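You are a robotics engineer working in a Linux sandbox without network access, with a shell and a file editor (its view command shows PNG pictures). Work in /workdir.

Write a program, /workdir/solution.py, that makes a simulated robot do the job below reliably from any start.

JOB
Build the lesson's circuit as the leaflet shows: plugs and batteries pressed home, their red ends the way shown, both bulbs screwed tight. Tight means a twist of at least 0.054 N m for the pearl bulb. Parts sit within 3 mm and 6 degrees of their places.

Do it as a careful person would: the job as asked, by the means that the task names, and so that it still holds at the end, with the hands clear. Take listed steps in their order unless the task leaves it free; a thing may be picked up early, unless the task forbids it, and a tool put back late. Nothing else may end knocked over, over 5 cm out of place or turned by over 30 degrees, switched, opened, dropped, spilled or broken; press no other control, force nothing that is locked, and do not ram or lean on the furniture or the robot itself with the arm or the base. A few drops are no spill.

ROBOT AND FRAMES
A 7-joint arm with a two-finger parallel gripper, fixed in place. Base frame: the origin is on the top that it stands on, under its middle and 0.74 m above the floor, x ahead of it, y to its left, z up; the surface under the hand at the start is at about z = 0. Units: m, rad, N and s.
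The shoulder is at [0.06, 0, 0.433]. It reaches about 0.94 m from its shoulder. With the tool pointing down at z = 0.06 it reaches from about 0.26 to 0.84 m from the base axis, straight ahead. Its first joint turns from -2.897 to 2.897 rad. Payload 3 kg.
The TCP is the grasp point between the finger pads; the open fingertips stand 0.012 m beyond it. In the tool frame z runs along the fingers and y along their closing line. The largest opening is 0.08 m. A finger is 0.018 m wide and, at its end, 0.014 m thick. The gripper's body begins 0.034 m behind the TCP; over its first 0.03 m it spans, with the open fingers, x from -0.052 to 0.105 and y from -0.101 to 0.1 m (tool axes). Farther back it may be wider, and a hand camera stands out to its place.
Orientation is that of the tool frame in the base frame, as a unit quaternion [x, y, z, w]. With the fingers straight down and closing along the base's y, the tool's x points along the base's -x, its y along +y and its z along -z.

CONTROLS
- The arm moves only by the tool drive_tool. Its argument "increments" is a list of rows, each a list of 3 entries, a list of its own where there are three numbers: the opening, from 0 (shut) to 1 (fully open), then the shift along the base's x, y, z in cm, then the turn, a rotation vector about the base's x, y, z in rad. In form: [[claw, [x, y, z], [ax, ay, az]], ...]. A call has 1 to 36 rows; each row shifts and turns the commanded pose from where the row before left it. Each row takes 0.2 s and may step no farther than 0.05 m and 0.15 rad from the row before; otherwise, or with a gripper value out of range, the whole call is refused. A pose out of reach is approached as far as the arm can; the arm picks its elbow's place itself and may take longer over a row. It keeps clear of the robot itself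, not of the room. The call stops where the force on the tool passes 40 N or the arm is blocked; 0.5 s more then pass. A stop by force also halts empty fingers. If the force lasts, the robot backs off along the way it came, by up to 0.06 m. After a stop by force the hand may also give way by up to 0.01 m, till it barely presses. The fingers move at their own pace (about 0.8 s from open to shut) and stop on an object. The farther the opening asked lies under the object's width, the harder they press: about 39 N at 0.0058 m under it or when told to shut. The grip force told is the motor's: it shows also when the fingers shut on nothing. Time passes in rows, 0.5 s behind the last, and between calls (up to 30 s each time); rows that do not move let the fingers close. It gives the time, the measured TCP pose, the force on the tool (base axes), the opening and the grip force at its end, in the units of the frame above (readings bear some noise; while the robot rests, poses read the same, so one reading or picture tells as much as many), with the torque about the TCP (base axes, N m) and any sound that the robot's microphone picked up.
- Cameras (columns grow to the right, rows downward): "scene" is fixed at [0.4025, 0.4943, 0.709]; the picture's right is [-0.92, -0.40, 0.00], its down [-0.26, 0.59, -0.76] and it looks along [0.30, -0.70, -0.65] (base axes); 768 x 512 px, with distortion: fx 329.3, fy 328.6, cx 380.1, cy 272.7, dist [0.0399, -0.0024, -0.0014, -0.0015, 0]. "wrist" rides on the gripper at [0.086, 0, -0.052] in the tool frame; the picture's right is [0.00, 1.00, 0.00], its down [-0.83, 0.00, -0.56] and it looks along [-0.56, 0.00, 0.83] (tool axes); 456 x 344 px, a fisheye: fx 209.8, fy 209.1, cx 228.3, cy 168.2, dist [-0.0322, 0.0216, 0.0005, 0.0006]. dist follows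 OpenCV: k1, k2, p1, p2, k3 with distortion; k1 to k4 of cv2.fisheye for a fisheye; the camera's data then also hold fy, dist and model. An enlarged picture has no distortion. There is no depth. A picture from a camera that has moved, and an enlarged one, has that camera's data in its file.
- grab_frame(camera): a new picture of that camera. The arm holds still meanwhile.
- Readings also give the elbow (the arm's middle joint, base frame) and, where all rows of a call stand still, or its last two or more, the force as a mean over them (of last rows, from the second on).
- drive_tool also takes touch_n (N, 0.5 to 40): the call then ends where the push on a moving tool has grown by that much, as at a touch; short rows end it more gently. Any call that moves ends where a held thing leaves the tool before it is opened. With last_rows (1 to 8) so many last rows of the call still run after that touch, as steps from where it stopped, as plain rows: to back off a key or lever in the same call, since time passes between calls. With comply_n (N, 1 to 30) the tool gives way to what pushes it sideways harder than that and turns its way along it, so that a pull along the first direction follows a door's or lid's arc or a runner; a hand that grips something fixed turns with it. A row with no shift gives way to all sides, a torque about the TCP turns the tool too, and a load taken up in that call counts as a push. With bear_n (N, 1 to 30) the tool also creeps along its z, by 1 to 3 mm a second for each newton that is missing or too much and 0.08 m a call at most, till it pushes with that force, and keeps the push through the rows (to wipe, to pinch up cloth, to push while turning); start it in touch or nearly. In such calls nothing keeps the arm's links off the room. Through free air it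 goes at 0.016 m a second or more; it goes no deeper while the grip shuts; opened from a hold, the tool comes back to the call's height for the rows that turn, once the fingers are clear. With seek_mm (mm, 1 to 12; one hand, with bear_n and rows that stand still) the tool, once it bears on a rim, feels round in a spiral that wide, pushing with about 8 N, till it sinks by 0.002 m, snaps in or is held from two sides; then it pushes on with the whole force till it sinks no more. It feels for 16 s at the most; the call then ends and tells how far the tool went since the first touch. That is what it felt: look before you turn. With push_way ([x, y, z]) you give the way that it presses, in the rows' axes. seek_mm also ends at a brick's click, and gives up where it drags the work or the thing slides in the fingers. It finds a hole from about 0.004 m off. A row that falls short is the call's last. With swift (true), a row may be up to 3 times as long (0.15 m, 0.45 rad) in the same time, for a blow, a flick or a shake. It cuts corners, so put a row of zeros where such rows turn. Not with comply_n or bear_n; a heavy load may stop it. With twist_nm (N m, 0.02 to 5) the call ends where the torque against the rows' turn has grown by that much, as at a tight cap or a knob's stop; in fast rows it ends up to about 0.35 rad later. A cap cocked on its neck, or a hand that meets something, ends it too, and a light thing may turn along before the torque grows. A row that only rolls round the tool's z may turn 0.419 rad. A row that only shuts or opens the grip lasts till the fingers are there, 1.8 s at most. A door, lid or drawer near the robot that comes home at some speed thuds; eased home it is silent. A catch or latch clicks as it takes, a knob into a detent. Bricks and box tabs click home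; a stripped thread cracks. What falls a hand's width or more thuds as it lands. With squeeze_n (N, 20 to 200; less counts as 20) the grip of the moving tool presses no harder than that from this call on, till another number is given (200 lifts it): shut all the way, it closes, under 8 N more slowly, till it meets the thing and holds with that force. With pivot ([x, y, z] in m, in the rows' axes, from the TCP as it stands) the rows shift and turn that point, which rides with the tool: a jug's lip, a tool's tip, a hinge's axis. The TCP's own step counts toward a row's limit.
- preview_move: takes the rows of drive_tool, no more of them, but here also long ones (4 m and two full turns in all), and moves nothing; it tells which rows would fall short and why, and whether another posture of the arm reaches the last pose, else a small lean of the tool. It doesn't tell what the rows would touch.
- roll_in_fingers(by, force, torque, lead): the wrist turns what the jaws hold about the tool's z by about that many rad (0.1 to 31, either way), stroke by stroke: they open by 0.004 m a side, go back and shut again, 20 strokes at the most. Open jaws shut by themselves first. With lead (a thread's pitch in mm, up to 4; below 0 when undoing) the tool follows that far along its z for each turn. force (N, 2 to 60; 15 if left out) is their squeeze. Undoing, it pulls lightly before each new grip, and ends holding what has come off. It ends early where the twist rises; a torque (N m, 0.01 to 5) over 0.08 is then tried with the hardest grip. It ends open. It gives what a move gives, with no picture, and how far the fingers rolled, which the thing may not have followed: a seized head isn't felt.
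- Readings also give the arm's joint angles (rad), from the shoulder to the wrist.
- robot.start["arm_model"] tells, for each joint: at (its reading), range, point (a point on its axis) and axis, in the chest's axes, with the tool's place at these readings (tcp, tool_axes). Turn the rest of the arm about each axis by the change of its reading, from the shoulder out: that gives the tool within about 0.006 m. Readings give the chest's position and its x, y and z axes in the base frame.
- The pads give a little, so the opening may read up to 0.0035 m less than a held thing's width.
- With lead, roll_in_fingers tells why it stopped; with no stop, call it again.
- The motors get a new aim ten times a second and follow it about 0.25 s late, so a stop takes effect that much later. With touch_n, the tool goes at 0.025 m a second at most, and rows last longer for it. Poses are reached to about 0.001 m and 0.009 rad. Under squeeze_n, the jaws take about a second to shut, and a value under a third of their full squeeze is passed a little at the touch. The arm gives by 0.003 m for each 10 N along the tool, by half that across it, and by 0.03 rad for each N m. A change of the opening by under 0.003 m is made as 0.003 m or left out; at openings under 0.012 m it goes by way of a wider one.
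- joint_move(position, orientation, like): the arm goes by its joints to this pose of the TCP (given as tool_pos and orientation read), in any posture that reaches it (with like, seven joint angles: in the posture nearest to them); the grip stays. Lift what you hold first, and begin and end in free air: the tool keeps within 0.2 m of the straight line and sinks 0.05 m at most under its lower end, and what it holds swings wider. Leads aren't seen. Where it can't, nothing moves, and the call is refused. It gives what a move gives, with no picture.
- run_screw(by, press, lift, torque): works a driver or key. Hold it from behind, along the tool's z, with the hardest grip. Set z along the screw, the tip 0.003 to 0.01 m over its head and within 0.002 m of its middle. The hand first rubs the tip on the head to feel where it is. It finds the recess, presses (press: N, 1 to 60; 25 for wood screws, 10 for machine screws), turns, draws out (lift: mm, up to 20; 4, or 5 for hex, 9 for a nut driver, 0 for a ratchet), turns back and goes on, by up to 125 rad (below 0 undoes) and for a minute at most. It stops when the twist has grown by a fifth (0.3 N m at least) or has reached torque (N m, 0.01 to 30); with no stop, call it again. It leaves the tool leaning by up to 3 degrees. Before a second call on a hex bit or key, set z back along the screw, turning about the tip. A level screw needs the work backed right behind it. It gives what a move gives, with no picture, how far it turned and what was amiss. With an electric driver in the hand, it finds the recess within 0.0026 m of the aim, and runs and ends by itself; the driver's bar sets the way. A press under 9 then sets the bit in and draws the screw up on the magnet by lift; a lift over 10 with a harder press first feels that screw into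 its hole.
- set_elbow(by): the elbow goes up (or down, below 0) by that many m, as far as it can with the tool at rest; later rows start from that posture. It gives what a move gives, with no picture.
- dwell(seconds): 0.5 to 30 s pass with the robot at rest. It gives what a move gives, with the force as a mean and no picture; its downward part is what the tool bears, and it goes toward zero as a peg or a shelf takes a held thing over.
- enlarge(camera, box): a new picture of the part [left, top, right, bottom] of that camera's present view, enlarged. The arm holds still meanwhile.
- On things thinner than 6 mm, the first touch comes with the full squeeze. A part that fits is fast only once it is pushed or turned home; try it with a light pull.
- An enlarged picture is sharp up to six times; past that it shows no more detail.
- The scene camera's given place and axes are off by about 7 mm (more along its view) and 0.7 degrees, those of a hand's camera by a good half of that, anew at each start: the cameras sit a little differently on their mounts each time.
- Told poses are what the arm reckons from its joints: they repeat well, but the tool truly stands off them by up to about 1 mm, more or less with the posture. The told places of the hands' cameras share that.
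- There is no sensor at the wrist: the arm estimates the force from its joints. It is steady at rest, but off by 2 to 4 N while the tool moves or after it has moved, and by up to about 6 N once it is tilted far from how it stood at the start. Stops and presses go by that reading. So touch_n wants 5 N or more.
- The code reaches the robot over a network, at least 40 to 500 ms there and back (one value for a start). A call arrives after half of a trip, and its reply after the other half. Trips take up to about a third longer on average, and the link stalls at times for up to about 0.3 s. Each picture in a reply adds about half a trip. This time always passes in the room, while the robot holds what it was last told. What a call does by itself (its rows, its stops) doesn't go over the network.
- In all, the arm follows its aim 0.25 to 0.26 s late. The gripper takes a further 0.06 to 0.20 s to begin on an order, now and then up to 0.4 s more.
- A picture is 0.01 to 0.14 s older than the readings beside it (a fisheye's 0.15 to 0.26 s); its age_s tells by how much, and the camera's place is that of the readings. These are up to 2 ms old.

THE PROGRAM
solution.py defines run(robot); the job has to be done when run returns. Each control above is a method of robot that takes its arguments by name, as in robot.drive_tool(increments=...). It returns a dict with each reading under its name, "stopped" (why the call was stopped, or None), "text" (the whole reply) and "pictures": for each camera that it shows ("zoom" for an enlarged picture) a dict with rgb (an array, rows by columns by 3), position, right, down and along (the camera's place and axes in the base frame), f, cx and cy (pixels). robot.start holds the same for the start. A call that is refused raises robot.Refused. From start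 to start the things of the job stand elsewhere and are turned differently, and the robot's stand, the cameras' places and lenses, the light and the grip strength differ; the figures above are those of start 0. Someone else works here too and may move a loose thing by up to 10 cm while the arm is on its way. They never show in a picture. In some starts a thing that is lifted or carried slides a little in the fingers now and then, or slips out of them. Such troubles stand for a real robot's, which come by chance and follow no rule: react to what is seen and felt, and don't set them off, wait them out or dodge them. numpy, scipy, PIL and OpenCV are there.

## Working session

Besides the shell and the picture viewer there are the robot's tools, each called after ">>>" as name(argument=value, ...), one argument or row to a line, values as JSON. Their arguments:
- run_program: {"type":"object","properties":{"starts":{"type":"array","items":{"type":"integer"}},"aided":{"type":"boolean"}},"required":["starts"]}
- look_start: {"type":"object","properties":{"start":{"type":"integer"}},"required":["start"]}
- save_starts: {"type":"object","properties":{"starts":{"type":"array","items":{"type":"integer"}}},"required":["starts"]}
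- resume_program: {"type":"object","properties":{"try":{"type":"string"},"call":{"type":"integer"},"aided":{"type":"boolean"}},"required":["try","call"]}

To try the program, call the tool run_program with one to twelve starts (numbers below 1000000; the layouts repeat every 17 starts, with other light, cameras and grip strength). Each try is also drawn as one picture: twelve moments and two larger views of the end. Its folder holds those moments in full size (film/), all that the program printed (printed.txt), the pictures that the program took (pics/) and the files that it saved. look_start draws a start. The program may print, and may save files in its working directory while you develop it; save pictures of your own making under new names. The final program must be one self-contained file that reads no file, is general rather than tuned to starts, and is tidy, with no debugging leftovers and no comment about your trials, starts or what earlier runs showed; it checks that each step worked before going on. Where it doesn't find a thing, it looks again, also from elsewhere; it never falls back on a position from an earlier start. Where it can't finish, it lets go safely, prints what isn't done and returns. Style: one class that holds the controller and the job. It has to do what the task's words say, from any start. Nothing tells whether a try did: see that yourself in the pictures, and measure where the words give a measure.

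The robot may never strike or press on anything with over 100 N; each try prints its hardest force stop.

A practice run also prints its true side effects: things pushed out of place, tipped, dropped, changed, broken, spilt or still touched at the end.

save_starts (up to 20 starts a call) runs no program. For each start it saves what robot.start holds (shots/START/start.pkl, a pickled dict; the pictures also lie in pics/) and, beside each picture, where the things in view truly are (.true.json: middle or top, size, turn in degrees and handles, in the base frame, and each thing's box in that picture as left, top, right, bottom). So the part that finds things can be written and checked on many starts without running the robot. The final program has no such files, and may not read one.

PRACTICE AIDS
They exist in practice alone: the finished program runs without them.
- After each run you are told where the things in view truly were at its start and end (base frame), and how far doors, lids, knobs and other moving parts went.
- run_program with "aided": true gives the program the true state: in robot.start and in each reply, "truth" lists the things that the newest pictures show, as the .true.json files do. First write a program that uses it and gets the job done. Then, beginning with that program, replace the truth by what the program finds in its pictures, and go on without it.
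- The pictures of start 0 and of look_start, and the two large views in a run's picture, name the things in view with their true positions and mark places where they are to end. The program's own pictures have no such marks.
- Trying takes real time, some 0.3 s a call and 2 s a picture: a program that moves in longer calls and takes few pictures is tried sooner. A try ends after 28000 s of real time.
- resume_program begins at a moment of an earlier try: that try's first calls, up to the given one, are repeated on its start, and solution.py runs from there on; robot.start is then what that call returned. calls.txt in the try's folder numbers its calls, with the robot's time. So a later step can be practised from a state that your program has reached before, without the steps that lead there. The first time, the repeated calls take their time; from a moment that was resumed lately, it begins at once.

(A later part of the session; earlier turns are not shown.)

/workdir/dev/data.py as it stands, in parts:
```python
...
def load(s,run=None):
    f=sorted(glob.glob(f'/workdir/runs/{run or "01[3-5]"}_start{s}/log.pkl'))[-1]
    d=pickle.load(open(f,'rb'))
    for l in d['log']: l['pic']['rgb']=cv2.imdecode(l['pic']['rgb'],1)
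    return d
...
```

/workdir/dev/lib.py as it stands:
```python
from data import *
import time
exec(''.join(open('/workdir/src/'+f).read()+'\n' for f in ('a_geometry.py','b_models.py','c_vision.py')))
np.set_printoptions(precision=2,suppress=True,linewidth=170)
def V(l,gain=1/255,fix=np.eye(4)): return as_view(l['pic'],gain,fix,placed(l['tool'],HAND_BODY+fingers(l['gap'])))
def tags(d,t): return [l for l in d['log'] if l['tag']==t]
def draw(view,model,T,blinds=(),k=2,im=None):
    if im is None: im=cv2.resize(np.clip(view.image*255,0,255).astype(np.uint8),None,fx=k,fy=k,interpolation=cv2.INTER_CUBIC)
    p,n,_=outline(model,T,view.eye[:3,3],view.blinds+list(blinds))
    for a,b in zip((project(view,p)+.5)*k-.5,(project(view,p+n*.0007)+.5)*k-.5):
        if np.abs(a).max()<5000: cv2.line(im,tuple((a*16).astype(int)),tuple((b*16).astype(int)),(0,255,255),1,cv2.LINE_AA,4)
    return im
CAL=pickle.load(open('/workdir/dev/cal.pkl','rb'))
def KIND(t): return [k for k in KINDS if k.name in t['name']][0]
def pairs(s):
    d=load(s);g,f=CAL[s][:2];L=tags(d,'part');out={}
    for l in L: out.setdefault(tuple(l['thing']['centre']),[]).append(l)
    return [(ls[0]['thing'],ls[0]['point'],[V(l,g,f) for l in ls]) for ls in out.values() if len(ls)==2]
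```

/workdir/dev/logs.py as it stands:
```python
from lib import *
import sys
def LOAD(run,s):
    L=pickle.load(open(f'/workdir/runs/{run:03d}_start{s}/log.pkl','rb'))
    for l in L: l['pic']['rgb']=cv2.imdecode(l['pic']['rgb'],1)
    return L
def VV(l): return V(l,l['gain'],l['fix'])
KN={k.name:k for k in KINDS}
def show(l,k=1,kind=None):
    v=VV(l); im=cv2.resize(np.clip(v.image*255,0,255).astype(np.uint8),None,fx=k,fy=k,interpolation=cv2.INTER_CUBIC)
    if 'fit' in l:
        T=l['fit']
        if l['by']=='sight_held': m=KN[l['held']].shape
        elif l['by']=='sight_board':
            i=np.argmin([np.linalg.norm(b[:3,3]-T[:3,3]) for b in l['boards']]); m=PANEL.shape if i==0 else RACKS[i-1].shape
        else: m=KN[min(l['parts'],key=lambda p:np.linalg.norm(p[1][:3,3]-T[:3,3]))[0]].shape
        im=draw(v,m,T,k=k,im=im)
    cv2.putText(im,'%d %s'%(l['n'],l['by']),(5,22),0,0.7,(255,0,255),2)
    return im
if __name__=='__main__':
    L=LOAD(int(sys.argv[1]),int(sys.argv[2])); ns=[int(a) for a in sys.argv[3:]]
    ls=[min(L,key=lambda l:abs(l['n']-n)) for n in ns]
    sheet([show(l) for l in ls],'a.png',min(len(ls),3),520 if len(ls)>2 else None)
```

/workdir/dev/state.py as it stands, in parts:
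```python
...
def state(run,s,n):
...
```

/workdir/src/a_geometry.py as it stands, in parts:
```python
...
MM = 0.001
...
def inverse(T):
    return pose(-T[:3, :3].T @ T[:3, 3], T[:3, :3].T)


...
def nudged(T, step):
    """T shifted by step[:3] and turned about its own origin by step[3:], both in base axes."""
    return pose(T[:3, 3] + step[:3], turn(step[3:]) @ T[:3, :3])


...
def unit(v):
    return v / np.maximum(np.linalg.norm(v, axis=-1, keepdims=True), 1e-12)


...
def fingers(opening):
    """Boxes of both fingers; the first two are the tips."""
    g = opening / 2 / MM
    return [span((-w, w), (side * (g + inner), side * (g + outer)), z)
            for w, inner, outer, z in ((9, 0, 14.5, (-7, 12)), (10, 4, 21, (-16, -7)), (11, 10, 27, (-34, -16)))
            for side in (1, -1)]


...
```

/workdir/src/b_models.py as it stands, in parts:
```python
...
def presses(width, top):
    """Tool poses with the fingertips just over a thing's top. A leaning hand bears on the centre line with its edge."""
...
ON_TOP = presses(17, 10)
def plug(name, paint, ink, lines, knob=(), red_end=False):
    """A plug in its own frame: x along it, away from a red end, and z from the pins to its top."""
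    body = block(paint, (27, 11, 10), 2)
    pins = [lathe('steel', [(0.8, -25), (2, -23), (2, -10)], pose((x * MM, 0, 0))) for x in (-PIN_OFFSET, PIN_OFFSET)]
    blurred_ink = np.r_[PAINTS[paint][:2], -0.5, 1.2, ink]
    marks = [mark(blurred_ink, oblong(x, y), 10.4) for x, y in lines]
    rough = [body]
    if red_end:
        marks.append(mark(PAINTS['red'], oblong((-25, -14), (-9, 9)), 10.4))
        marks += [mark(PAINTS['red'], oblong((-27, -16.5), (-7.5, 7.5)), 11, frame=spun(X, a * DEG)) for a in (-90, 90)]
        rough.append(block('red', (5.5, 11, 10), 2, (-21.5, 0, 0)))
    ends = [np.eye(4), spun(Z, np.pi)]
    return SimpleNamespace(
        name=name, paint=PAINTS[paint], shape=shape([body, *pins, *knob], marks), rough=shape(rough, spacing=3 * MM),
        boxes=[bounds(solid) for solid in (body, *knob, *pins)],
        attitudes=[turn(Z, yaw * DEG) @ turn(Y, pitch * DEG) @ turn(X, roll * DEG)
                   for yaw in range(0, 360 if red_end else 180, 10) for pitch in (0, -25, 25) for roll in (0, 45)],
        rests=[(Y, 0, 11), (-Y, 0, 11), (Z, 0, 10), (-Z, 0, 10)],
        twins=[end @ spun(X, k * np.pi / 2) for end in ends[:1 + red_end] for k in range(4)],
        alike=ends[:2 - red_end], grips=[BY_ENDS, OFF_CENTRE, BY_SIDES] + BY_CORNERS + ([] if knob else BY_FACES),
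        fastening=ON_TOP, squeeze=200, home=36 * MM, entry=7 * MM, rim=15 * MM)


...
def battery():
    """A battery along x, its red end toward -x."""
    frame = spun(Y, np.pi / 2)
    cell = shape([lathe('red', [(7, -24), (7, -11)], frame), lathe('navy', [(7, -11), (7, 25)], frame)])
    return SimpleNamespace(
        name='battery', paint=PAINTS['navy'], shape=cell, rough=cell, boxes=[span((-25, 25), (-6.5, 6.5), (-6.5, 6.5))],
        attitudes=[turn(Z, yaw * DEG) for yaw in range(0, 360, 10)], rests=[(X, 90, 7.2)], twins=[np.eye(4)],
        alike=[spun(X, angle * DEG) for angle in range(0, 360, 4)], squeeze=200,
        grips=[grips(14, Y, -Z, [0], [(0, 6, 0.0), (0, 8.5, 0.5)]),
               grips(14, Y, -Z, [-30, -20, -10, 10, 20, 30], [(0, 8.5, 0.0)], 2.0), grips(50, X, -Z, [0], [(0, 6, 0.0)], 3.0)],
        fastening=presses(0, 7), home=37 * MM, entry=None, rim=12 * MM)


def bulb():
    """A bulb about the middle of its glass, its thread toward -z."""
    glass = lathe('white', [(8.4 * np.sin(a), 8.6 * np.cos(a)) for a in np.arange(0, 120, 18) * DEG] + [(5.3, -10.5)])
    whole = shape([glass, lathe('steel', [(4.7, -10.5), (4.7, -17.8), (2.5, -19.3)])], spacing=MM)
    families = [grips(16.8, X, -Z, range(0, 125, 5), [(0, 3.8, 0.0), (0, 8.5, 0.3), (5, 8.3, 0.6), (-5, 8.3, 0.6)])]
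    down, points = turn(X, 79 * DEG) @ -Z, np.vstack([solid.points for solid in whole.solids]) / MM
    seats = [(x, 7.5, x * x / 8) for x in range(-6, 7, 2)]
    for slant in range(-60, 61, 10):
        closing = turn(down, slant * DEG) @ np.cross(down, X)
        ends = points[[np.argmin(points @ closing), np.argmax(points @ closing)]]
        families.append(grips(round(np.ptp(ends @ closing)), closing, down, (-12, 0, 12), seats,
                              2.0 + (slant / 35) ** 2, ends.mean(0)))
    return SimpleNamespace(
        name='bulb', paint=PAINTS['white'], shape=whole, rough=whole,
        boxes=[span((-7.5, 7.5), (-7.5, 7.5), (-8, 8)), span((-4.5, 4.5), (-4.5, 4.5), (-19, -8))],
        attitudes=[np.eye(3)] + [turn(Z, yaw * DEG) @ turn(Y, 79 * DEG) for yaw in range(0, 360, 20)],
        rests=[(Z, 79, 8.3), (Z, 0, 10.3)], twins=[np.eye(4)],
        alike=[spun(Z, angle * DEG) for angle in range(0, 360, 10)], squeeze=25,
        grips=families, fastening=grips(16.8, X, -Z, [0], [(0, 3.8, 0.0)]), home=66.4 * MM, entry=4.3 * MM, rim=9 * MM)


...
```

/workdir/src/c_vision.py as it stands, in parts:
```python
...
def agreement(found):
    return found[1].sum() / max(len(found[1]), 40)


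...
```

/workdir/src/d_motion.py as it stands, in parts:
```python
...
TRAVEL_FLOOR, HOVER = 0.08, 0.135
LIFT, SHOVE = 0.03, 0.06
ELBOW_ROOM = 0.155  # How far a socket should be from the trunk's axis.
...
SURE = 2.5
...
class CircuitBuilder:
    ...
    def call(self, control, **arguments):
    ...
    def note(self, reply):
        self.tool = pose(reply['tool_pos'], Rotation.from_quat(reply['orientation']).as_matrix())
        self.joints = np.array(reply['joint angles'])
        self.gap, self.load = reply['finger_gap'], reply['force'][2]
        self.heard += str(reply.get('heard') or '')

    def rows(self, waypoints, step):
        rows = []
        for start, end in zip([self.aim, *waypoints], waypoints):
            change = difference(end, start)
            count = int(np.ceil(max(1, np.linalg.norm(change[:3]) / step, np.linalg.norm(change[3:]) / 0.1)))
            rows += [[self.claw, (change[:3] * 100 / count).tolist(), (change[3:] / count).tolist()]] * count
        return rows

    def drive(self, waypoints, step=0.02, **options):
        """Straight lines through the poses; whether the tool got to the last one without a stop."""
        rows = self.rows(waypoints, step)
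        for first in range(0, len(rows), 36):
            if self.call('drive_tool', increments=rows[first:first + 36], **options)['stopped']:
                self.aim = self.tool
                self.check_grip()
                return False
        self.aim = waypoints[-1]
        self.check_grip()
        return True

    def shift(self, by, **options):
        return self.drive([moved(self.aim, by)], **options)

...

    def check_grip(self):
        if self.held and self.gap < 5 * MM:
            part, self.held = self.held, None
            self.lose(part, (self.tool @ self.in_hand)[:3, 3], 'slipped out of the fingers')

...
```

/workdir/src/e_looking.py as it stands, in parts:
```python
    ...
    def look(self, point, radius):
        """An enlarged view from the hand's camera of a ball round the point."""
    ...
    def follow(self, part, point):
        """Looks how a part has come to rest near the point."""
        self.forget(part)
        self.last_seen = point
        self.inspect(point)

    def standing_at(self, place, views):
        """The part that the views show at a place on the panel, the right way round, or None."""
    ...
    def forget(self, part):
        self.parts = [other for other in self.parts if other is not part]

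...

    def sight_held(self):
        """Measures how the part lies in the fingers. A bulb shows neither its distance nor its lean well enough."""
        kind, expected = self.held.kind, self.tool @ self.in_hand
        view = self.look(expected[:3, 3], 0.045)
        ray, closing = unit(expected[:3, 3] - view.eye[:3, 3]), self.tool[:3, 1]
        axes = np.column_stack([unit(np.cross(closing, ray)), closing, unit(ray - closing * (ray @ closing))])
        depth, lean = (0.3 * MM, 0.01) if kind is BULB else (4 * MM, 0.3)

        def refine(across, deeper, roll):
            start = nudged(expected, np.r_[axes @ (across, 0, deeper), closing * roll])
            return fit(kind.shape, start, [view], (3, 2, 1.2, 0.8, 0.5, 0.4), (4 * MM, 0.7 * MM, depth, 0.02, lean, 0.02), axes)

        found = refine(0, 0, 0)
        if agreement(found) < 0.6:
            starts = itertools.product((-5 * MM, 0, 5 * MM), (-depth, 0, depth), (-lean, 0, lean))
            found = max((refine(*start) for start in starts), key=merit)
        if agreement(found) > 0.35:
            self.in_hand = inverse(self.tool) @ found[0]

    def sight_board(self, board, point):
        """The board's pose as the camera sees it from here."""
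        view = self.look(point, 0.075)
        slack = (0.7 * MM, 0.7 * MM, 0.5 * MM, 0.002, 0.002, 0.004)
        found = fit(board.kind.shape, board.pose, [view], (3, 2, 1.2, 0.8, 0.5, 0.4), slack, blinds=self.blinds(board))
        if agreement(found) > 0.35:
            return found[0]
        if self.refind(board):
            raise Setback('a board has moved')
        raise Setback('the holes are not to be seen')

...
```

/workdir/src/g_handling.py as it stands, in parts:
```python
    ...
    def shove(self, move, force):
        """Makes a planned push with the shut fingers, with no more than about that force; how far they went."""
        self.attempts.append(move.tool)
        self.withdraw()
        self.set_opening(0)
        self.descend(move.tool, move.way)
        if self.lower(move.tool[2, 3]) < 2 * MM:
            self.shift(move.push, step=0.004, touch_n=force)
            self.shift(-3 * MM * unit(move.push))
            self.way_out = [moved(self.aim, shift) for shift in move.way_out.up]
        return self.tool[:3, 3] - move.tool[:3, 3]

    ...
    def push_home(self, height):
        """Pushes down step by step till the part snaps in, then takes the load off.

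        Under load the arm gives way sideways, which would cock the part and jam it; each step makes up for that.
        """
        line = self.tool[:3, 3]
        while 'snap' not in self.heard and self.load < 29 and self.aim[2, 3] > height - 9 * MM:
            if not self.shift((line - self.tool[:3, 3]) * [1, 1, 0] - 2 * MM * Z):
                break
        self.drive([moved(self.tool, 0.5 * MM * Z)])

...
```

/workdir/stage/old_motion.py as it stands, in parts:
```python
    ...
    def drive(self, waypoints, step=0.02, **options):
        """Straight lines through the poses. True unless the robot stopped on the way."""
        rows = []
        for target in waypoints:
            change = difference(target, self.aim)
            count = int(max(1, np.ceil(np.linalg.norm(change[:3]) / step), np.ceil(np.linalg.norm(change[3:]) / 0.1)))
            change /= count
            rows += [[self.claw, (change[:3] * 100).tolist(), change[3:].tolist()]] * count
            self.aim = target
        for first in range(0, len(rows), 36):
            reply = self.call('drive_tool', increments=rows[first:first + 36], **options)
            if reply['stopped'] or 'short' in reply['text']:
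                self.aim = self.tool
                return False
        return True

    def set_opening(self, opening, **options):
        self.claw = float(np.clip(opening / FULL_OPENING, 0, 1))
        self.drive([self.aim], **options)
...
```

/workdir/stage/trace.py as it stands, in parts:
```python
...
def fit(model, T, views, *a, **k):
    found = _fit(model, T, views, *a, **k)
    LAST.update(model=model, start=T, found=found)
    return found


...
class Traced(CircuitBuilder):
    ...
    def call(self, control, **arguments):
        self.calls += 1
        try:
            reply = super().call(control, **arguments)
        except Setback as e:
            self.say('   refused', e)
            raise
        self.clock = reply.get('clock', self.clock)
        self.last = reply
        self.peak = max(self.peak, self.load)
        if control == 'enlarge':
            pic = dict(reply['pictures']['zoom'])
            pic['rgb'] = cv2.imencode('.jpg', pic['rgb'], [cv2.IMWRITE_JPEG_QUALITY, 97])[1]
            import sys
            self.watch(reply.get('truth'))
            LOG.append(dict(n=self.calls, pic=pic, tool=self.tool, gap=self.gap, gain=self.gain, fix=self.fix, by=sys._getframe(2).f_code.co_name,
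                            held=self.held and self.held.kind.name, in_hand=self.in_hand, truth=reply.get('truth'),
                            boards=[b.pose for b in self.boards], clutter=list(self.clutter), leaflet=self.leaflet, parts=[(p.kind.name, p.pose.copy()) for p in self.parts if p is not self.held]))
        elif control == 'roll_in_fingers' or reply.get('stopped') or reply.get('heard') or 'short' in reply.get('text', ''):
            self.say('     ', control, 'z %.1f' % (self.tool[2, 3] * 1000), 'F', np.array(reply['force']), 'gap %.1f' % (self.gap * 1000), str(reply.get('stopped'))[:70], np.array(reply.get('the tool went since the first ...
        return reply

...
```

```bash
cd /workdir/runs; grep -n "" 024_start2/trace.txt | sed -n '/PICK bulb/,$p' | head -70
```

```text
281:[852 1442s] PICK bulb w28 ^12 at [ 235.2 -157.5   14.4] arm 1.9 
282:[857 1481s]    confirm agree 0.75 n 93 moved [0.2 0.2 0.  0.  0.1 3.7]
283:[859 1485s]    lower left 0.5 F [-0.5  1.8  0.5]
284:[863 1490s]    held agree 0.32 gap 27.1 change [-0.   0.1  0.3  3.4 10.2  2.6]
285:[863 1490s] PUT patch ^2 at [164.7 602.1  38.5] arm 0.3
286:[869 1527s]    lower left 0.4 F [-1.1  1.4  1.8]
287:[874 1533s] !! truth pearl bulb [0.164, 0.604, 0.029] tilt 79 yaw 150.0
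288:[878 1538s] inspect [-359.7 -135.6] [('bulb', [167.1, 606.6, 30.2], [-0.98, -0.0, 0.19], 3.4)] lead 0.00
289:[878 1538s] PICK bulb w17 v38 at [168.  607.6  39.8] arm 0.3 
290:[885 1576s]    confirm agree 0.66 n 71 moved [ 0.2  0.4 -0.   0.3 -0.2  0.4]
291:[887 1582s]    lower left 0.1 F [1.2 2.2 1.2]
292:[891 1586s]    held agree 0.71 gap 14.5 change [0.3 0.5 0.4 0.3 0.9 0.1]
293:[891 1586s] PUT entry ^40 at [328.8 246.7  74.3] arm 0.3
294:[897 1597s]    held agree 0.68 gap 14.5 change [ 0.5 -0.6  1.   0.1  0.4  0.1]
295:[898 1597s]    board agree 0.86 n 91 moved [ 0.5 -0.1 -0.3 -0.6 -0.1  0.8]
296:[900 1600s]       drive_tool z 75.3 F [0.2 2.5 0.2] gap 14.5 stopped in row 3: the force on the tool changed by as much as was aske []   
297:[900 1600s]    lower left 0.9 F [0.2 2.5 0.2]
298:[902 1603s] SCREW
299:[902 1603s]    fastening v0 arm 0.3
300:[906 1608s]    confirm agree 0.84 n 75 moved [ 0.1 -0.5  1.   0.3 -0.2 10.4]
301:[908 1612s]    lower left -0.2 F [-0.4  1.2 -0.8]
302:[910 1684s]       roll_in_fingers z 70.5 F [ 0.   1.6 -0.7] gap 25.1 the twist at the wrist rose to the torque asked for []   14.992
303:[911 1696s]       roll_in_fingers z 70.3 F [-0.6  0.6 -0.9] gap 25.1 the twist at the wrist rose to the torque asked for []   0.035
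304:[912 1698s] PICK bulb w26 v0 at [ 308.1 -154.2   14.1] arm 0.8 
305:[916 1727s]    confirm agree 0.60 n 70 moved [  0.   -0.6   0.   -0.2  -0.5 -18. ]
306:[918 1731s]    lower left -0.3 F [-0.4  1.4 -1. ]
307:[922 1736s]    held agree 0.61 gap 25.7 change [ 0.2 -0.2  0.3  6.3  0.5 -9.2]
308:[922 1736s] PUT patch v0 at [164.1 607.2  37.3] arm 0.3
309:[925 1765s]       joint_move z 335.5 F [0.5 2.  0.9] gap 13.9 the held thing left the tool; the commanded pose is now the measured o []  thud 
310:Trying again: a move was stopped: the held thing left the tool; the commanded pose is now the measured one.
311:[925 1765s] PUT patch v0 at [175.7 483.4  37.3] arm 0.4
312:Trying again: the bulb slipped out of the fingers.
313:[929 1793s] !! truth pearl bulb [0.428, 0.246, 0.007] tilt 79 yaw 178.0
314:[929 1793s] chart [-176.9    4.2]
315:[938 1806s] inspect [ 3.1 90.2] [] lead 1.19
316:[947 1827s] inspect [ 47.1 130.2] [] lead 1.12
317:[953 1839s] inspect [ 29.1 130.2] [] lead 1.11
318:[959 1851s] inspect [ -4.9 130.2] [('bulb', [426.5, 240.3, 8.1], [-0.98, 0.0, 0.19], 3.6)] lead 1.11
319:Trying again: the bulb cannot be gripped.
320:[962 1862s] chart [ -2.6 134.6]
321:[968 1869s] inspect [101.4 130.6] [] lead 1.15
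322:[980 1894s] inspect [ 83.4 130.6] [('link', [426.1, 179.4, 30.4], [-0.07, -0.03, -1.0], 1.8)] lead 1.15
323:[992 1919s] inspect [119.4 130.6] [('link', [424.5, 119.5, 31.8], [-0.1, 0.02, -0.99], 2.0)] lead 1.14
324:[998 1930s] inspect [ 65.4 130.6] [] lead 1.14
325:[1004 1942s] inspect [-72.6 130.6] [] lead 1.07
326:[1010 1955s] inspect [-54.6 130.6] [] lead 1.06
327:[1023 1981s] inspect [-36.6 130.6] [('link', [424.3, 289.7, 16.0], [-0.01, -0.02, -1.0], 1.5)] lead 1.05
328:[1029 1994s] inspect [-18.6 130.6] [('bulb', [426.6, 240.4, 8.1], [-0.98, -0.06, 0.19], 3.2)] lead 1.04
329:Trying again: the bulb cannot be gripped.
330:[1032 2005s] chart [ -2.8 134.8]
331:[1044 2026s] inspect [121.2 128.8] [('link', [422.2, 141.2, 20.2], [-0.01, -0.89, -0.46], 1.5)] lead 1.12
332:[1052 2042s] inspect [ 83.2 134.8] [] lead 1.05
333:[1058 2054s] inspect [-18.8 130.8] [('bulb', [426.3, 240.2, 8.2], [-0.98, -0.0, 0.19], 3.7)] lead 1.05
334:Trying again: the bulb cannot be gripped.
335:[1061 2065s] chart [ -2.5 134.5]
336:[1074 2087s] inspect [119.5 130.5] [('link', [420.7, 132.1, 18.2], [-0.05, 0.17, -0.98], 1.6)] lead 1.15
337:[1081 2102s] inspect [-36.5 130.5] [] lead 1.05
338:[1088 2116s] inspect [-18.5 130.5] [('bulb', [426.2, 240.2, 8.2], [-0.95, 0.23, 0.19], 3.5)] lead 1.04
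339:Trying again: the bulb cannot be gripped.
340:[1091 2127s] chart [ -2.5 134.4]
341:[1098 2137s] inspect [119.5 130.4] [] lead 1.14
342:[1106 2153s] inspect [  9.5 130.4] [('bulb', [426.5, 240.3, 8.1], [-0.98, -0.08, 0.19], 3.3)] lead 1.09
343:Trying again: the bulb cannot be gripped.
344:[1109 2163s] chart [ -2.7 134.6]
345:[1115 2171s] inspect [-16.7 130.6] [('bulb', [426.6, 240.4, 8.3], [-0.98, -0.03, 0.19], 3.0)] lead 1.05
346:Trying again: the bulb cannot be gripped.
347:[1118 2182s] chart [ -2.8 134.8]
348:[1124 2189s] inspect [-16.8 130.8] [('bulb', [426.5, 240.1, 8.2], [-0.98, 0.04, 0.19], 3.4)] lead 1.05
349:Trying again: the bulb cannot be gripped.
350:[1127 2200s] chart [ -2.4 134.7]
```

```bash
cd /workdir/dev; cat > t52.py <<'E'
from state import *
b=state(24,2,962)
P=b.panel.pose
print('leaflet in panel',(inverse(P)@b.leaflet)[:3,3]*1000, np.degrees(np.arctan2(*(inverse(P)@b.leaflet)[1::-1,0])))
L=pickle.load(open('/workdir/runs/024_start2/log.pkl','rb'))
for l in L:
    if 955<l['n']<965: print(l['n'],l['by'],[(n,T[:3,3]*1000) for n,T in l['parts'] if n=='bulb'])
for t in L[-1]['truth']: print(t['name'],t['centre'],t['size'],t['yaw'],t['tilt'])
for s in range(17):
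    import glob
    d=sorted(glob.glob(f'/workdir/runs/0[12][47]_start{s}/log.pkl'))
    if d:
        L=pickle.load(open(d[-1],'rb')); l=L[20]; P=l['boards'][0]; F=inverse(P)@l['leaflet']
        print(s,F[:2,3]*1000,'yaw %.1f'%np.degrees(np.arctan2(F[1,0],F[0,0])),[ (inverse(P)@B)[:2,3]*1000 for B in l['boards'][1:]])
E
python t52.py; python logs.py 24 2 956 959 929
```

```text
leaflet in panel [-19.02 137.09  -0.02] 0.8202171312549692
956 view_from [('bulb', array([320.83, 241.04,  66.4 ]))]
959 view_from [('bulb', array([320.83, 241.04,  66.4 ]))]
962 view_from [('bulb', array([320.83, 241.04,  66.4 ]))]
circuit panel [0.293, 0.243, 0.021] [0.32, 0.24, 0.042] -92.0 0
push switch plug [0.383, 0.348, 0.034] [0.054, 0.022, 0.044] -92.0 1
fuse plug [0.377, 0.132, 0.029] [0.054, 0.022, 0.035] 88.0 0
link plug [0.261, 0.155, 0.029] [0.054, 0.022, 0.035] 88.0 0
white lamp plug [0.322, 0.242, 0.034] [0.054, 0.022, 0.045] -92.0 1
yellow lamp plug [0.319, 0.154, 0.034] [0.054, 0.022, 0.045] 88.0 0
resistor plug [0.267, 0.332, 0.029] [0.054, 0.022, 0.035] 88.0 0
diode plug [0.264, 0.244, 0.035] [0.054, 0.022, 0.046] -92.0 0
link plug [0.203, 0.157, 0.029] [0.054, 0.022, 0.035] -92.0 0
resistor plug [0.209, 0.333, 0.029] [0.054, 0.022, 0.035] 88.0 0
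buzzer plug [0.206, 0.245, 0.032] [0.054, 0.022, 0.042] -92.0 1
link plug [0.325, 0.33, 0.029] [0.054, 0.022, 0.035] -92.0 1
pearl bulb [0.322, 0.242, 0.062] [0.017, 0.017, 0.028] 180.0 1
pearl bulb [0.428, 0.246, 0.007] [0.017, 0.017, 0.028] 178.0 79
battery [0.3, -0.086, 0.029] [0.05, 0.014, 0.014] -90.0 0
battery [0.363, -0.04, 0.029] [0.05, 0.014, 0.014] -90.0 0
0 [-23.37 153.59] yaw 1.0 [array([-285.24,   -4.94]), array([294.32,   6.81])]
1 [ -0.2  143.99] yaw 1.0 [array([-290.02,  -32.23]), array([294.26,  -1.41])]
2 [ -2. 137.] yaw 0.0 [array([-281.59,  -30.13]), array([298.03, -20.09])]
3 [-26.97 175.84] yaw 4.5 [array([-291.02,  -13.56]), array([285.91,  46.49])]
4 [-33.31 154.29] yaw -0.5 [array([-286.08,   -8.08]), array([287.74,   3.06])]
5 [-12.11 138.78] yaw 1.0 [array([-301.19,  -28.85]), array([278.83, -23.3 ])]
6 [ -4.47 200.25] yaw -3.0 [array([-289.54,   56.41]), array([296.4 ,  16.83])]
7 [  1.44 173.03] yaw 1.5 [array([-281.23,    0.32]), array([295.4 ,  15.54])]
8 [ 76.6  166.66] yaw -1.0 [array([-279.43,   13.28]), array([299.67,  18.19])]
9 [ 15.17 137.44] yaw -2.0 [array([-283.56,  -14.35]), array([296.02, -38.62])]
10 [-23.37 158.84] yaw 5.0 [array([-288.48,  -28.11]), array([288.78,  36.08])]
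11 [-56. 147.] yaw -0.0 [array([-289.58,  -18.06]), array([283.87, -11.25])]
12 [  9.51 145.12] yaw -4.5 [array([-292.15,    3.3 ]), array([303.36, -44.77])]
13 [ 13.63 137.63] yaw -1.5 [array([-279.99,  -17.77]), array([291.38, -32.95])]
14 [ 15.52 168.62] yaw 6.5 [array([-289.08,  -19.59]), array([289.95,  28.64])]
15 [ 35.59 167.92] yaw 1.5 [array([-278.28,    0.53]), array([301.95,   5.39])]
16 [-13.82 144.62] yaw 1.5 [array([-293.98,  -35.84]), array([282.91, -11.21])]
```

View /workdir/pics/a.png

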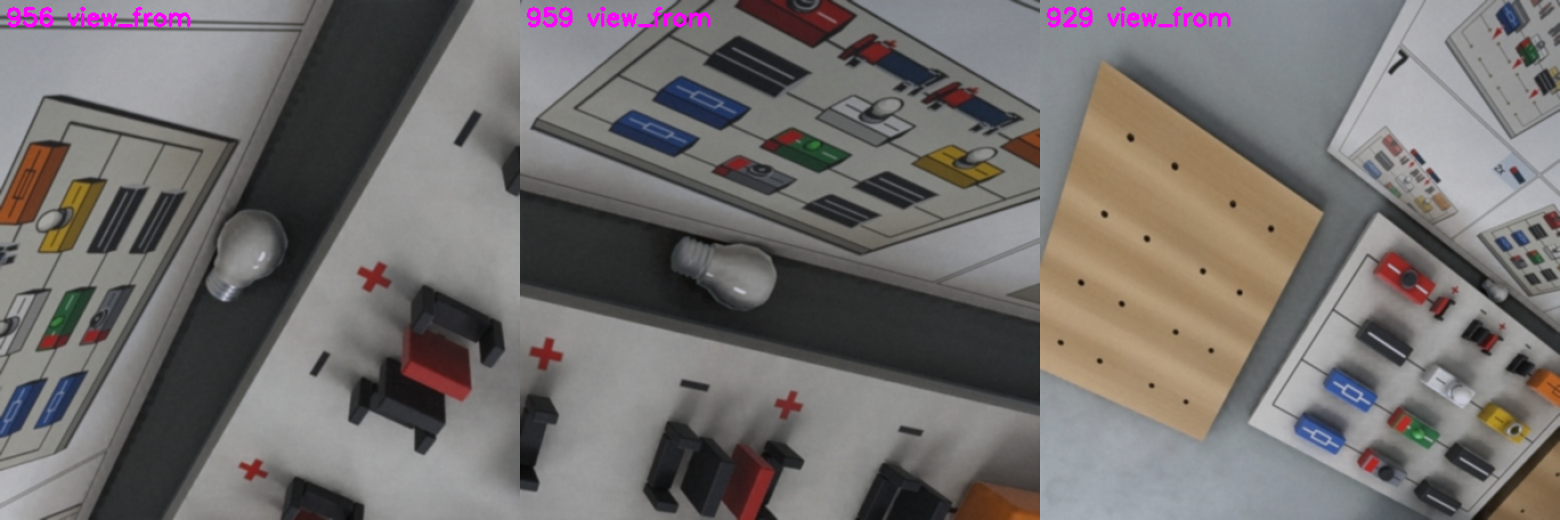

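```bash
cd /workdir/runs; grep -n -A12 "SHOVE" 024_start10/trace.txt 023_start10/trace.txt 024_start9/trace.txt 024_start2/trace.txt 024_start12/trace.txt| cut -c1-220 | head -60; grep -n -B12 -A8 "did not snap" 024_start10/trace.txt | cut -c1-330 | head -80
```

```text
024_start10/trace.txt:28:[236 548s] SHOVE v0 [322.8  40.6  40. ] [39.7 -4.5  0. ]
024_start10/trace.txt-29-[241 566s]    lower left 0.2 F [-0.8  0.2  0.9]
024_start10/trace.txt-30-[242 568s]       drive_tool z 40.8 F [-1.7  1.  -0.4] gap 0.0 stopped in row 6: the force on the tool changed by as much as was aske []   
024_start10/trace.txt-31-[243 569s]    went [ 9.7 -1.2 -0.3]
024_start10/trace.txt-32-[247 575s] !! truth circuit panel [0.275, 0.099, 0.021] tilt 0 yaw -95.0
024_start10/trace.txt-33-[247 575s]    refind True agree 0.80
024_start10/trace.txt-34-[269 608s] PICK push switch w54 v0 at [301.2 343.7  45.1] arm 0.1 
024_start10/trace.txt-35-[273 616s]    confirm agree 0.74 n 156 moved [ 0.2 -0.2 -0.1 -0.2 -1.8 -1.9]
024_start10/trace.txt-36-[275 620s]    lower left 0.8 F [-0.6  1.8  1.4]
024_start10/trace.txt-37-[279 625s]    held agree 0.83 gap 53.0 change [ 0.  -0.4  0.2 -1.7  4.4  3.5]
024_start10/trace.txt-38-[279 625s] PUT entry v0 at [372.1 198.9  57.1] arm 0.2
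024_start10/trace.txt-39-[283 632s]    held agree 0.87 gap 53.0 change [-0.3  0.1 -0.1 -0.5  0.9  1.2]
024_start10/trace.txt-40-[284 632s]    board agree 0.92 n 165 moved [-0.1  0.2  0.1  0.3 -0.2  1.2]
215-[776 1555s]    held agree 0.98 gap 53.0 change [ -1.4  -0.5  -0.1   0.3 -32.2  -2.1]
216-[777 1555s]    board agree 0.75 n 61 moved [-0.1 -0.2  0.1 -0.1  0.1  0.8]
217-[780 1560s]    lower left 1.2 F [-1.2  3.3  4.8]
218-[782 1564s] PRESS link
219-[782 1564s]    fastening ^49 arm 3.7
220-[786 1569s]    confirm agree 0.98 n 124 moved [-0.3 -1.  -0.3  0.4 -0.   0.1]
221-[789 1574s]       drive_tool z 78.6 F [-0.5  1.3  1. ] gap 23.6 None [] arm can: row 3 (row 3: the arm would meet the robot's body; short by 0.003 m and 0.0 rad)
222-joints allow a turn about the tool's z of: [0.873, -1.047]
223-chest position: [-0.0, -0.0, 0.433]
224-chest axes: [[1.0, 0.0, 0.0], [0.0, 1.0, 0.0], [0.0, 0.0, 1.0]]  
225-[789 1574s]    lower left 9.1 F [-0.5  1.3  1. ]
226-[799 1587s]    push False steps 9 peak 1 above home 37.0
227:Trying again: the link did not snap in.
228-[806 1599s]    refind False agree 0.51
229-[812 1609s]    standing link 8.7 agree 0.87
230-[812 1609s] PRESS link
231-[812 1609s]    fastening ^49 arm 3.7
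232-[816 1615s]    confirm agree 0.98 n 124 moved [-0.  -0.7 -0.5  0.4  0.3  1.2]
233-[818 1619s]       drive_tool z 76.2 F [0.1 1.5 1.2] gap 23.9 None [] arm can: row 4 (row 4: the arm would meet the robot's body; short by 0.003 m and 0.0 rad)
234-joints allow a turn about the tool's z of: [0.873, -1.047]
235-chest position: [-0.0, -0.0, 0.433]
236-chest axes: [[1.0, 0.0, 0.0], [0.0, 1.0, 0.0], [0.0, 0.0, 1.0]]  
237-[818 1619s]    lower left 6.5 F [0.1 1.5 1.2]
238-[828 1633s]    push False steps 9 peak 6 above home 26.7
239:Trying again: the link did not snap in.
240-[834 1643s]    refind False agree 0.51
241-[843 1658s]    standing link 8.9 agree 0.82
242-[843 1658s] PRESS link
243-[843 1658s]    fastening ^49 arm 3.8
244-[848 1666s]    confirm agree 0.97 n 124 moved [ 1.  -0.6 -0.9  0.5  2.7  1.1]
245-[850 1671s]    lower left 0.6 F [-0.3  1.7  3.5]
246-[856 1678s]       drive_tool z 60.5 F [-1.   1.7 13.5] gap 23.9 None []  snap 
247-[857 1680s]    push True steps 6 peak 14 above home 0.1grep: 023_start10/trace.txt: No such file or directory
```

```bash
cd /workdir/runs; grep -h "short by" 0[12]*/trace.txt | sed 's/.*arm can//' | sort | uniq -c | sort -rn | head -20; grep -c "short by" 024*/trace.txt; ls 021_start10 023_start10; cat 021_start10/printed.txt | head -40; sed -n 785,800p 024_start10/calls.txt | cut -c1-250
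```

```text
      1 : row 4 (row 4: the arm would meet the robot's body; short by 0.003 m and 0.0 rad)
      1 : row 3 (row 3: the arm would meet the robot's body; short by 0.003 m and 0.0 rad)
024_start10/trace.txt:2
024_start12/trace.txt:0
024_start13/trace.txt:0
024_start14/trace.txt:0
024_start15/trace.txt:0
024_start16/trace.txt:0
024_start2/trace.txt:0
024_start6/trace.txt:0
024_start8/trace.txt:0
024_start9/trace.txt:0
021_start10:
calls.txt
film
film.png
pics
printed.txt
reach.pkl
solution.py

023_start10:
calls.txt
film
film.png
pics
printed.txt
solution.py
280 0
would fall short: row 28, 29, 30, 31, 32, 33, 34, 35, 36 (row 28: the arm would meet the robot's body; short by 0.006 m and 0.0 rad; no clear posture reaches the last pose from here)
would fall short: row 25, 26, 27, 28, 29, 30, 31, 32, 33, 34, 35, 36 (row 25: the arm would meet the robot's body; short by 0.005 m and 0.0 rad; no clear posture reaches the last pose from here)
would fall short: row 25, 26, 27, 28, 29, 30, 31, 32, 33, 34, 35, 36 (row 25: the arm would meet the robot's body; short by 0.007 m and 0.0 rad; no clear posture reaches the last pose from here)
would fall short: row 24, 25, 26, 27, 28, 29, 30, 31, 32, 33, 34, 35, 36 (row 24: the arm would meet the robot's body; short by 0.006 m and 0.0 rad; no clear posture reaches the last pose from here)
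would fall short: row 31, 32, 33, 34, 35, 36 (row 31: the arm would meet the robot's body; short by 0.008 m and 0.0 rad; no clear posture reaches the last pose from here)
would fall short: row 31, 32, 33, 34, 35, 36 (row 31: the arm would meet the robot's body; short by 0.008 m and 0.0 rad; no clear posture reaches the last pose from here)
785 1577.3 s drive_tool
786 1578.4 s drive_tool
787 1579.5 s drive_tool
788 1580.5 s drive_tool
789 1581.6 s drive_tool
790 1582.8 s drive_tool
791 1583.8 s drive_tool
792 1584.9 s drive_tool
793 1586.0 s drive_tool
794 1587.2 s drive_tool
795 1589.2 s drive_tool
796 1590.8 s joint_move
797 1593.6 s joint_move
798 1596.3 s joint_move
799 1597.6 s joint_move
800 1599.0 s dwell
```

```bash
cd /workdir; cp -r src src_024; python - <<'E'
import re
def sub(f,a,b,n=1):
    s=open('src/'+f).read(); assert s.count(a)==n,(f,a,s.count(a)); open('src/'+f,'w').write(s.replace(a,b))
# held parts
sub('b_models.py',"""        fastening=ON_TOP, squeeze=200, home=36 * MM, entry=7 * MM, rim=15 * MM)""",
"""        slips=[(1, 0.3, 0.003), (2, 2, 0.03), (4, 4, 0.15)],
        fastening=ON_TOP, squeeze=200, home=36 * MM, entry=7 * MM, rim=15 * MM)""")
sub('b_models.py',"""        fastening=presses(0, 7), home=37 * MM""","""        slips=[(4, 4, 0.15)] * 2, fastening=presses(0, 7), home=37 * MM""")
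sub('b_models.py',"""for angle in range(0, 360, 10)], squeeze=25,
""","""for angle in range(0, 360, 10)], squeeze=25, slips=[(4, 0.3, 0.01)] * 2,
""")
s=open('src/e_looking.py').read()
a=s.index('    def sight_held'); b=s.index('    def sight_board')
s=s[:a]+'''    def sight_held(self):
        """Measures how the part lies in the fingers.

        Its kind lists slips across the view, in depth and in lean. A wider one counts only where it fits clearly better.
        """
        kind, expected = self.held.kind, self.tool @ self.in_hand
        view = self.look(expected[:3, 3], 0.045)
        ray, closing = unit(expected[:3, 3] - view.eye[:3, 3]), self.tool[:3, 1]
        axes = np.column_stack([unit(np.cross(closing, ray)), closing, unit(ray - closing * (ray @ closing))])

        def refine(slip, start):
            slack = np.array([slip[0] * MM, 0.7 * MM, slip[1] * MM, 0.02, slip[2], 0.02])
            step = np.r_[axes @ (slack[:3] * (start[0], 0, start[1])), closing * slack[4] * start[2]]
            return fit(kind.shape, nudged(expected, step), [view], (2, 1.2, 0.8, 0.5, 0.4), slack, axes)

        found = refine(kind.slips[0], (0, 0, 0))
        for slip in kind.slips[1:]:
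            if agreement(found) < 0.85:
                other = max((refine(slip, start) for start in itertools.product((-2, 0, 2), repeat=3)), key=merit)
                found = other if agreement(other) > agreement(found) + 0.15 else found
        if agreement(found) > 0.35:
            self.in_hand = inverse(self.tool) @ found[0]

'''+s[b:]
open('src/e_looking.py','w').write(s)
# stops
sub('d_motion.py',"""            if self.call('drive_tool', increments=rows[first:first + 36], **options)['stopped']:
                self.aim = self.tool
                self.check_grip()
                return False
        self.aim = waypoints[-1]
        self.check_grip()
        return True
""","""            reply = self.call('drive_tool', increments=rows[first:first + 36], **options)
            stopped = reply['stopped'] or 'short by' in reply['text']
            if stopped:
                break
        self.aim = self.tool if stopped else waypoints[-1]
        self.check_grip(reply)
        return not stopped
""")
sub('d_motion.py',"""    def check_grip(self):
        if self.held and self.gap < 5 * MM:""","""    def check_grip(self, reply):
        if self.held and (self.gap < 5 * MM or 'left the tool' in str(reply['stopped'])):""")
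sub('d_motion.py',"""                self.check_grip()
                if reply""","""                self.check_grip(reply)
                if reply""")
sub('d_motion.py',"""        self.gap, self.load = reply['finger_gap'], reply['force'][2]""","""        self.gap, self.force = reply['finger_gap'], np.array(reply['force'])""")
sub('g_handling.py',"self.load < 29","self.force[2] < 29")
sub('g_handling.py',"""            self.shift(move.push, step=0.004, touch_n=force)
            self.shift(-3 * MM * unit(move.push))
""","""            ahead, idle = unit(move.push), self.force
            for _ in range(round(move.push @ ahead / STRIDE)):
                if not self.shift(STRIDE * ahead) or (idle - self.force) @ ahead > force:
                    break
            self.shift(-3 * MM * ahead)
""")
sub('d_motion.py',"LIFT, SHOVE = 0.03, 0.06","LIFT, SHOVE, STRIDE = 0.03, 0.06, 2.5 * MM")
sub('e_looking.py',"""        self.forget(part)
        self.last_seen = point
        raise""","""        self.forget(part)
        self.last_seen = point
        if part.conviction < SURE:
            self.bare_spots.append(point)
        raise""")
E
sed -i 's/self.peak = max(self.peak, self.load)/self.peak = max(self.peak, self.force[2])/' stage/trace.py; grep -n "self.load" src/* stage/trace.py; grep -h "left the tool" runs/0*/trace.txt | cut -c1-160 | sort | uniq | head -30
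```

```text
Trying again: a move was stopped: the held thing left the tool; the commanded pose is now the measured one.
[283 517s]       drive_tool z 68.0 F [-0.8  1.1  0.8] gap 0.0 stopped in row 1: the held thing left the tool; the commanded pose is  []   
[405 631s]       joint_move z 131.5 F [-0.1  0.3 -2. ] gap 0.0 the held thing left the tool; the commanded pose is now the   
[575 972s]       drive_tool z 118.1 F [-1.5 -2.3 -1.4] gap 16.2 stopped in row 6: the held thing left the tool; the commande  
[626 1268s]       drive_tool z 110.5 F [-2.4 -2.7  1.2] gap 0.0 stopped in row 6: the held thing left the tool; the commanded pose is  []   
[813 1440s]       joint_move z 194.1 F [-0.4  0.5 -1.2] gap 5.3 the held thing left the tool; the commanded pose is now the   
[869 1604s]       drive_tool z 83.4 F [ 1.   1.5 -1.7] gap 0.0 stopped in row 5: the held thing left the tool; the commande  
[925 1765s]       joint_move z 335.5 F [0.5 2.  0.9] gap 13.9 the held thing left the tool; the commanded pose is now the measured o []  thud 
[988 1812s]       drive_tool z 114.6 F [ 2.8  0.1 -0.8] gap 0.0 stopped in row 6: the held thing left the tool; the commande  
```

```bash
cd /workdir/runs; for p in "575 972s" "813 1440s"; do f=$(grep -l "$p" 0*/trace.txt | head -1); echo $f; grep -B6 -A8 "$p" $f | cut -c1-200; done
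```

```text
017_start11/trace.txt
[559 943s]    lower left 0.6 F [-1.3  0.   0.9]
[564 949s] !! truth resistor plug [0.23, 0.448, 0.033] tilt 90 yaw -90.0
[567 952s] inspect [-254.8 -104.6] [('resistor', [221.0, 448.4, 32.8], [-0.0, -1.0, -0.0], 4.0)] lead 0.00
[567 952s] PICK resistor w54 ^50 at [211.1 448.5  41.2] arm 0.3 
[571 965s]    confirm agree 0.89 n 111 moved [ 0.8  0.2 -0.1  0.1  0.5  2.9]
[573 968s]    lower left 0.3 F [-2.  -1.   1.7]
[575 972s]       drive_tool z 118.1 F [-1.5 -2.3 -1.4] gap 16.2 stopped in row 6: the held thing left the tool; the commande  
Trying again: the resistor slipped out of the fingers.
[580 978s] !! truth resistor plug [0.196, 0.451, 0.04] tilt 180 yaw -104.0
[580 978s]    refind False agree 0.85
[583 981s] chart [-254.  -105.5]
[589 988s] inspect [-514.   -31.5] [] lead 1.50
[596 1002s] inspect [-256.  -133.5] [('resistor', [195.0, 451.0, 31.5], [0.0, 0.0, -1.0], 3.7)] lead 1.46
[596 1002s] PICK resistor w54 v24 at [198.9 450.   40.1] arm 0.2 
[600 1016s]    confirm agree 0.74 n 108 moved [-0.7  0.1 -0.  -0.6 -0.1  1.3]
017_start8/trace.txt
[797 1377s]       roll_in_fingers z 69.6 F [-0.9  0.4 -0.5] gap 25.0 the twist at the wrist rose to the torque asked for  0.035
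[798 1378s] PICK bulb w27 ^1 at [ 210.5 -380.    14.5] arm 0.1 
[804 1406s]    confirm agree 0.62 n 93 moved [0.2 0.2 0.  0.4 0.  1. ]
[806 1410s]    lower left 0.3 F [ 0.3 -0.3  1.9]
[810 1415s]    held agree 0.22 gap 26.7 change [ 0.6 -0.  -0.   1.2 10.2  1.2]
[810 1415s] PUT patch v0 at [537.4 234.7  38. ] arm 0.3
[813 1440s]       joint_move z 194.1 F [-0.4  0.5 -1.2] gap 5.3 the held thing left the tool; the commanded pose is now the   
Trying again: a move was stopped: the held thing left the tool; the commanded pose is now the measured one.
[813 1440s] PUT patch v0 at [420.8 280.7  16. ] arm 0.2
Trying again: the bulb slipped out of the fingers.
[817 1467s] !! truth pearl bulb [0.551, -0.086, 0.007] tilt 79 yaw 104.0
[817 1467s]    refind False agree 0.13
[820 1474s] chart [-67.   13.1]
[827 1483s] inspect [-19.  141.1] [('bulb', [545.7, -86.2, 8.1], [-0.98, -0.09, 0.19], 4.8)] lead 1.33
[827 1483s] PICK bulb w26 v8 at [552.1 -87.7  14.1] arm 0.2 
[833 1521s]    confirm agree 0.69 n 92 moved [-0.1 -0.   0.  -0.1  0.2 -4.9]
[835 1525s]       drive_tool z 14.5 F [-1.1  0.8  1.8] gap 33.0 stopped in row 5: the force on the tool changed by as much a  
```

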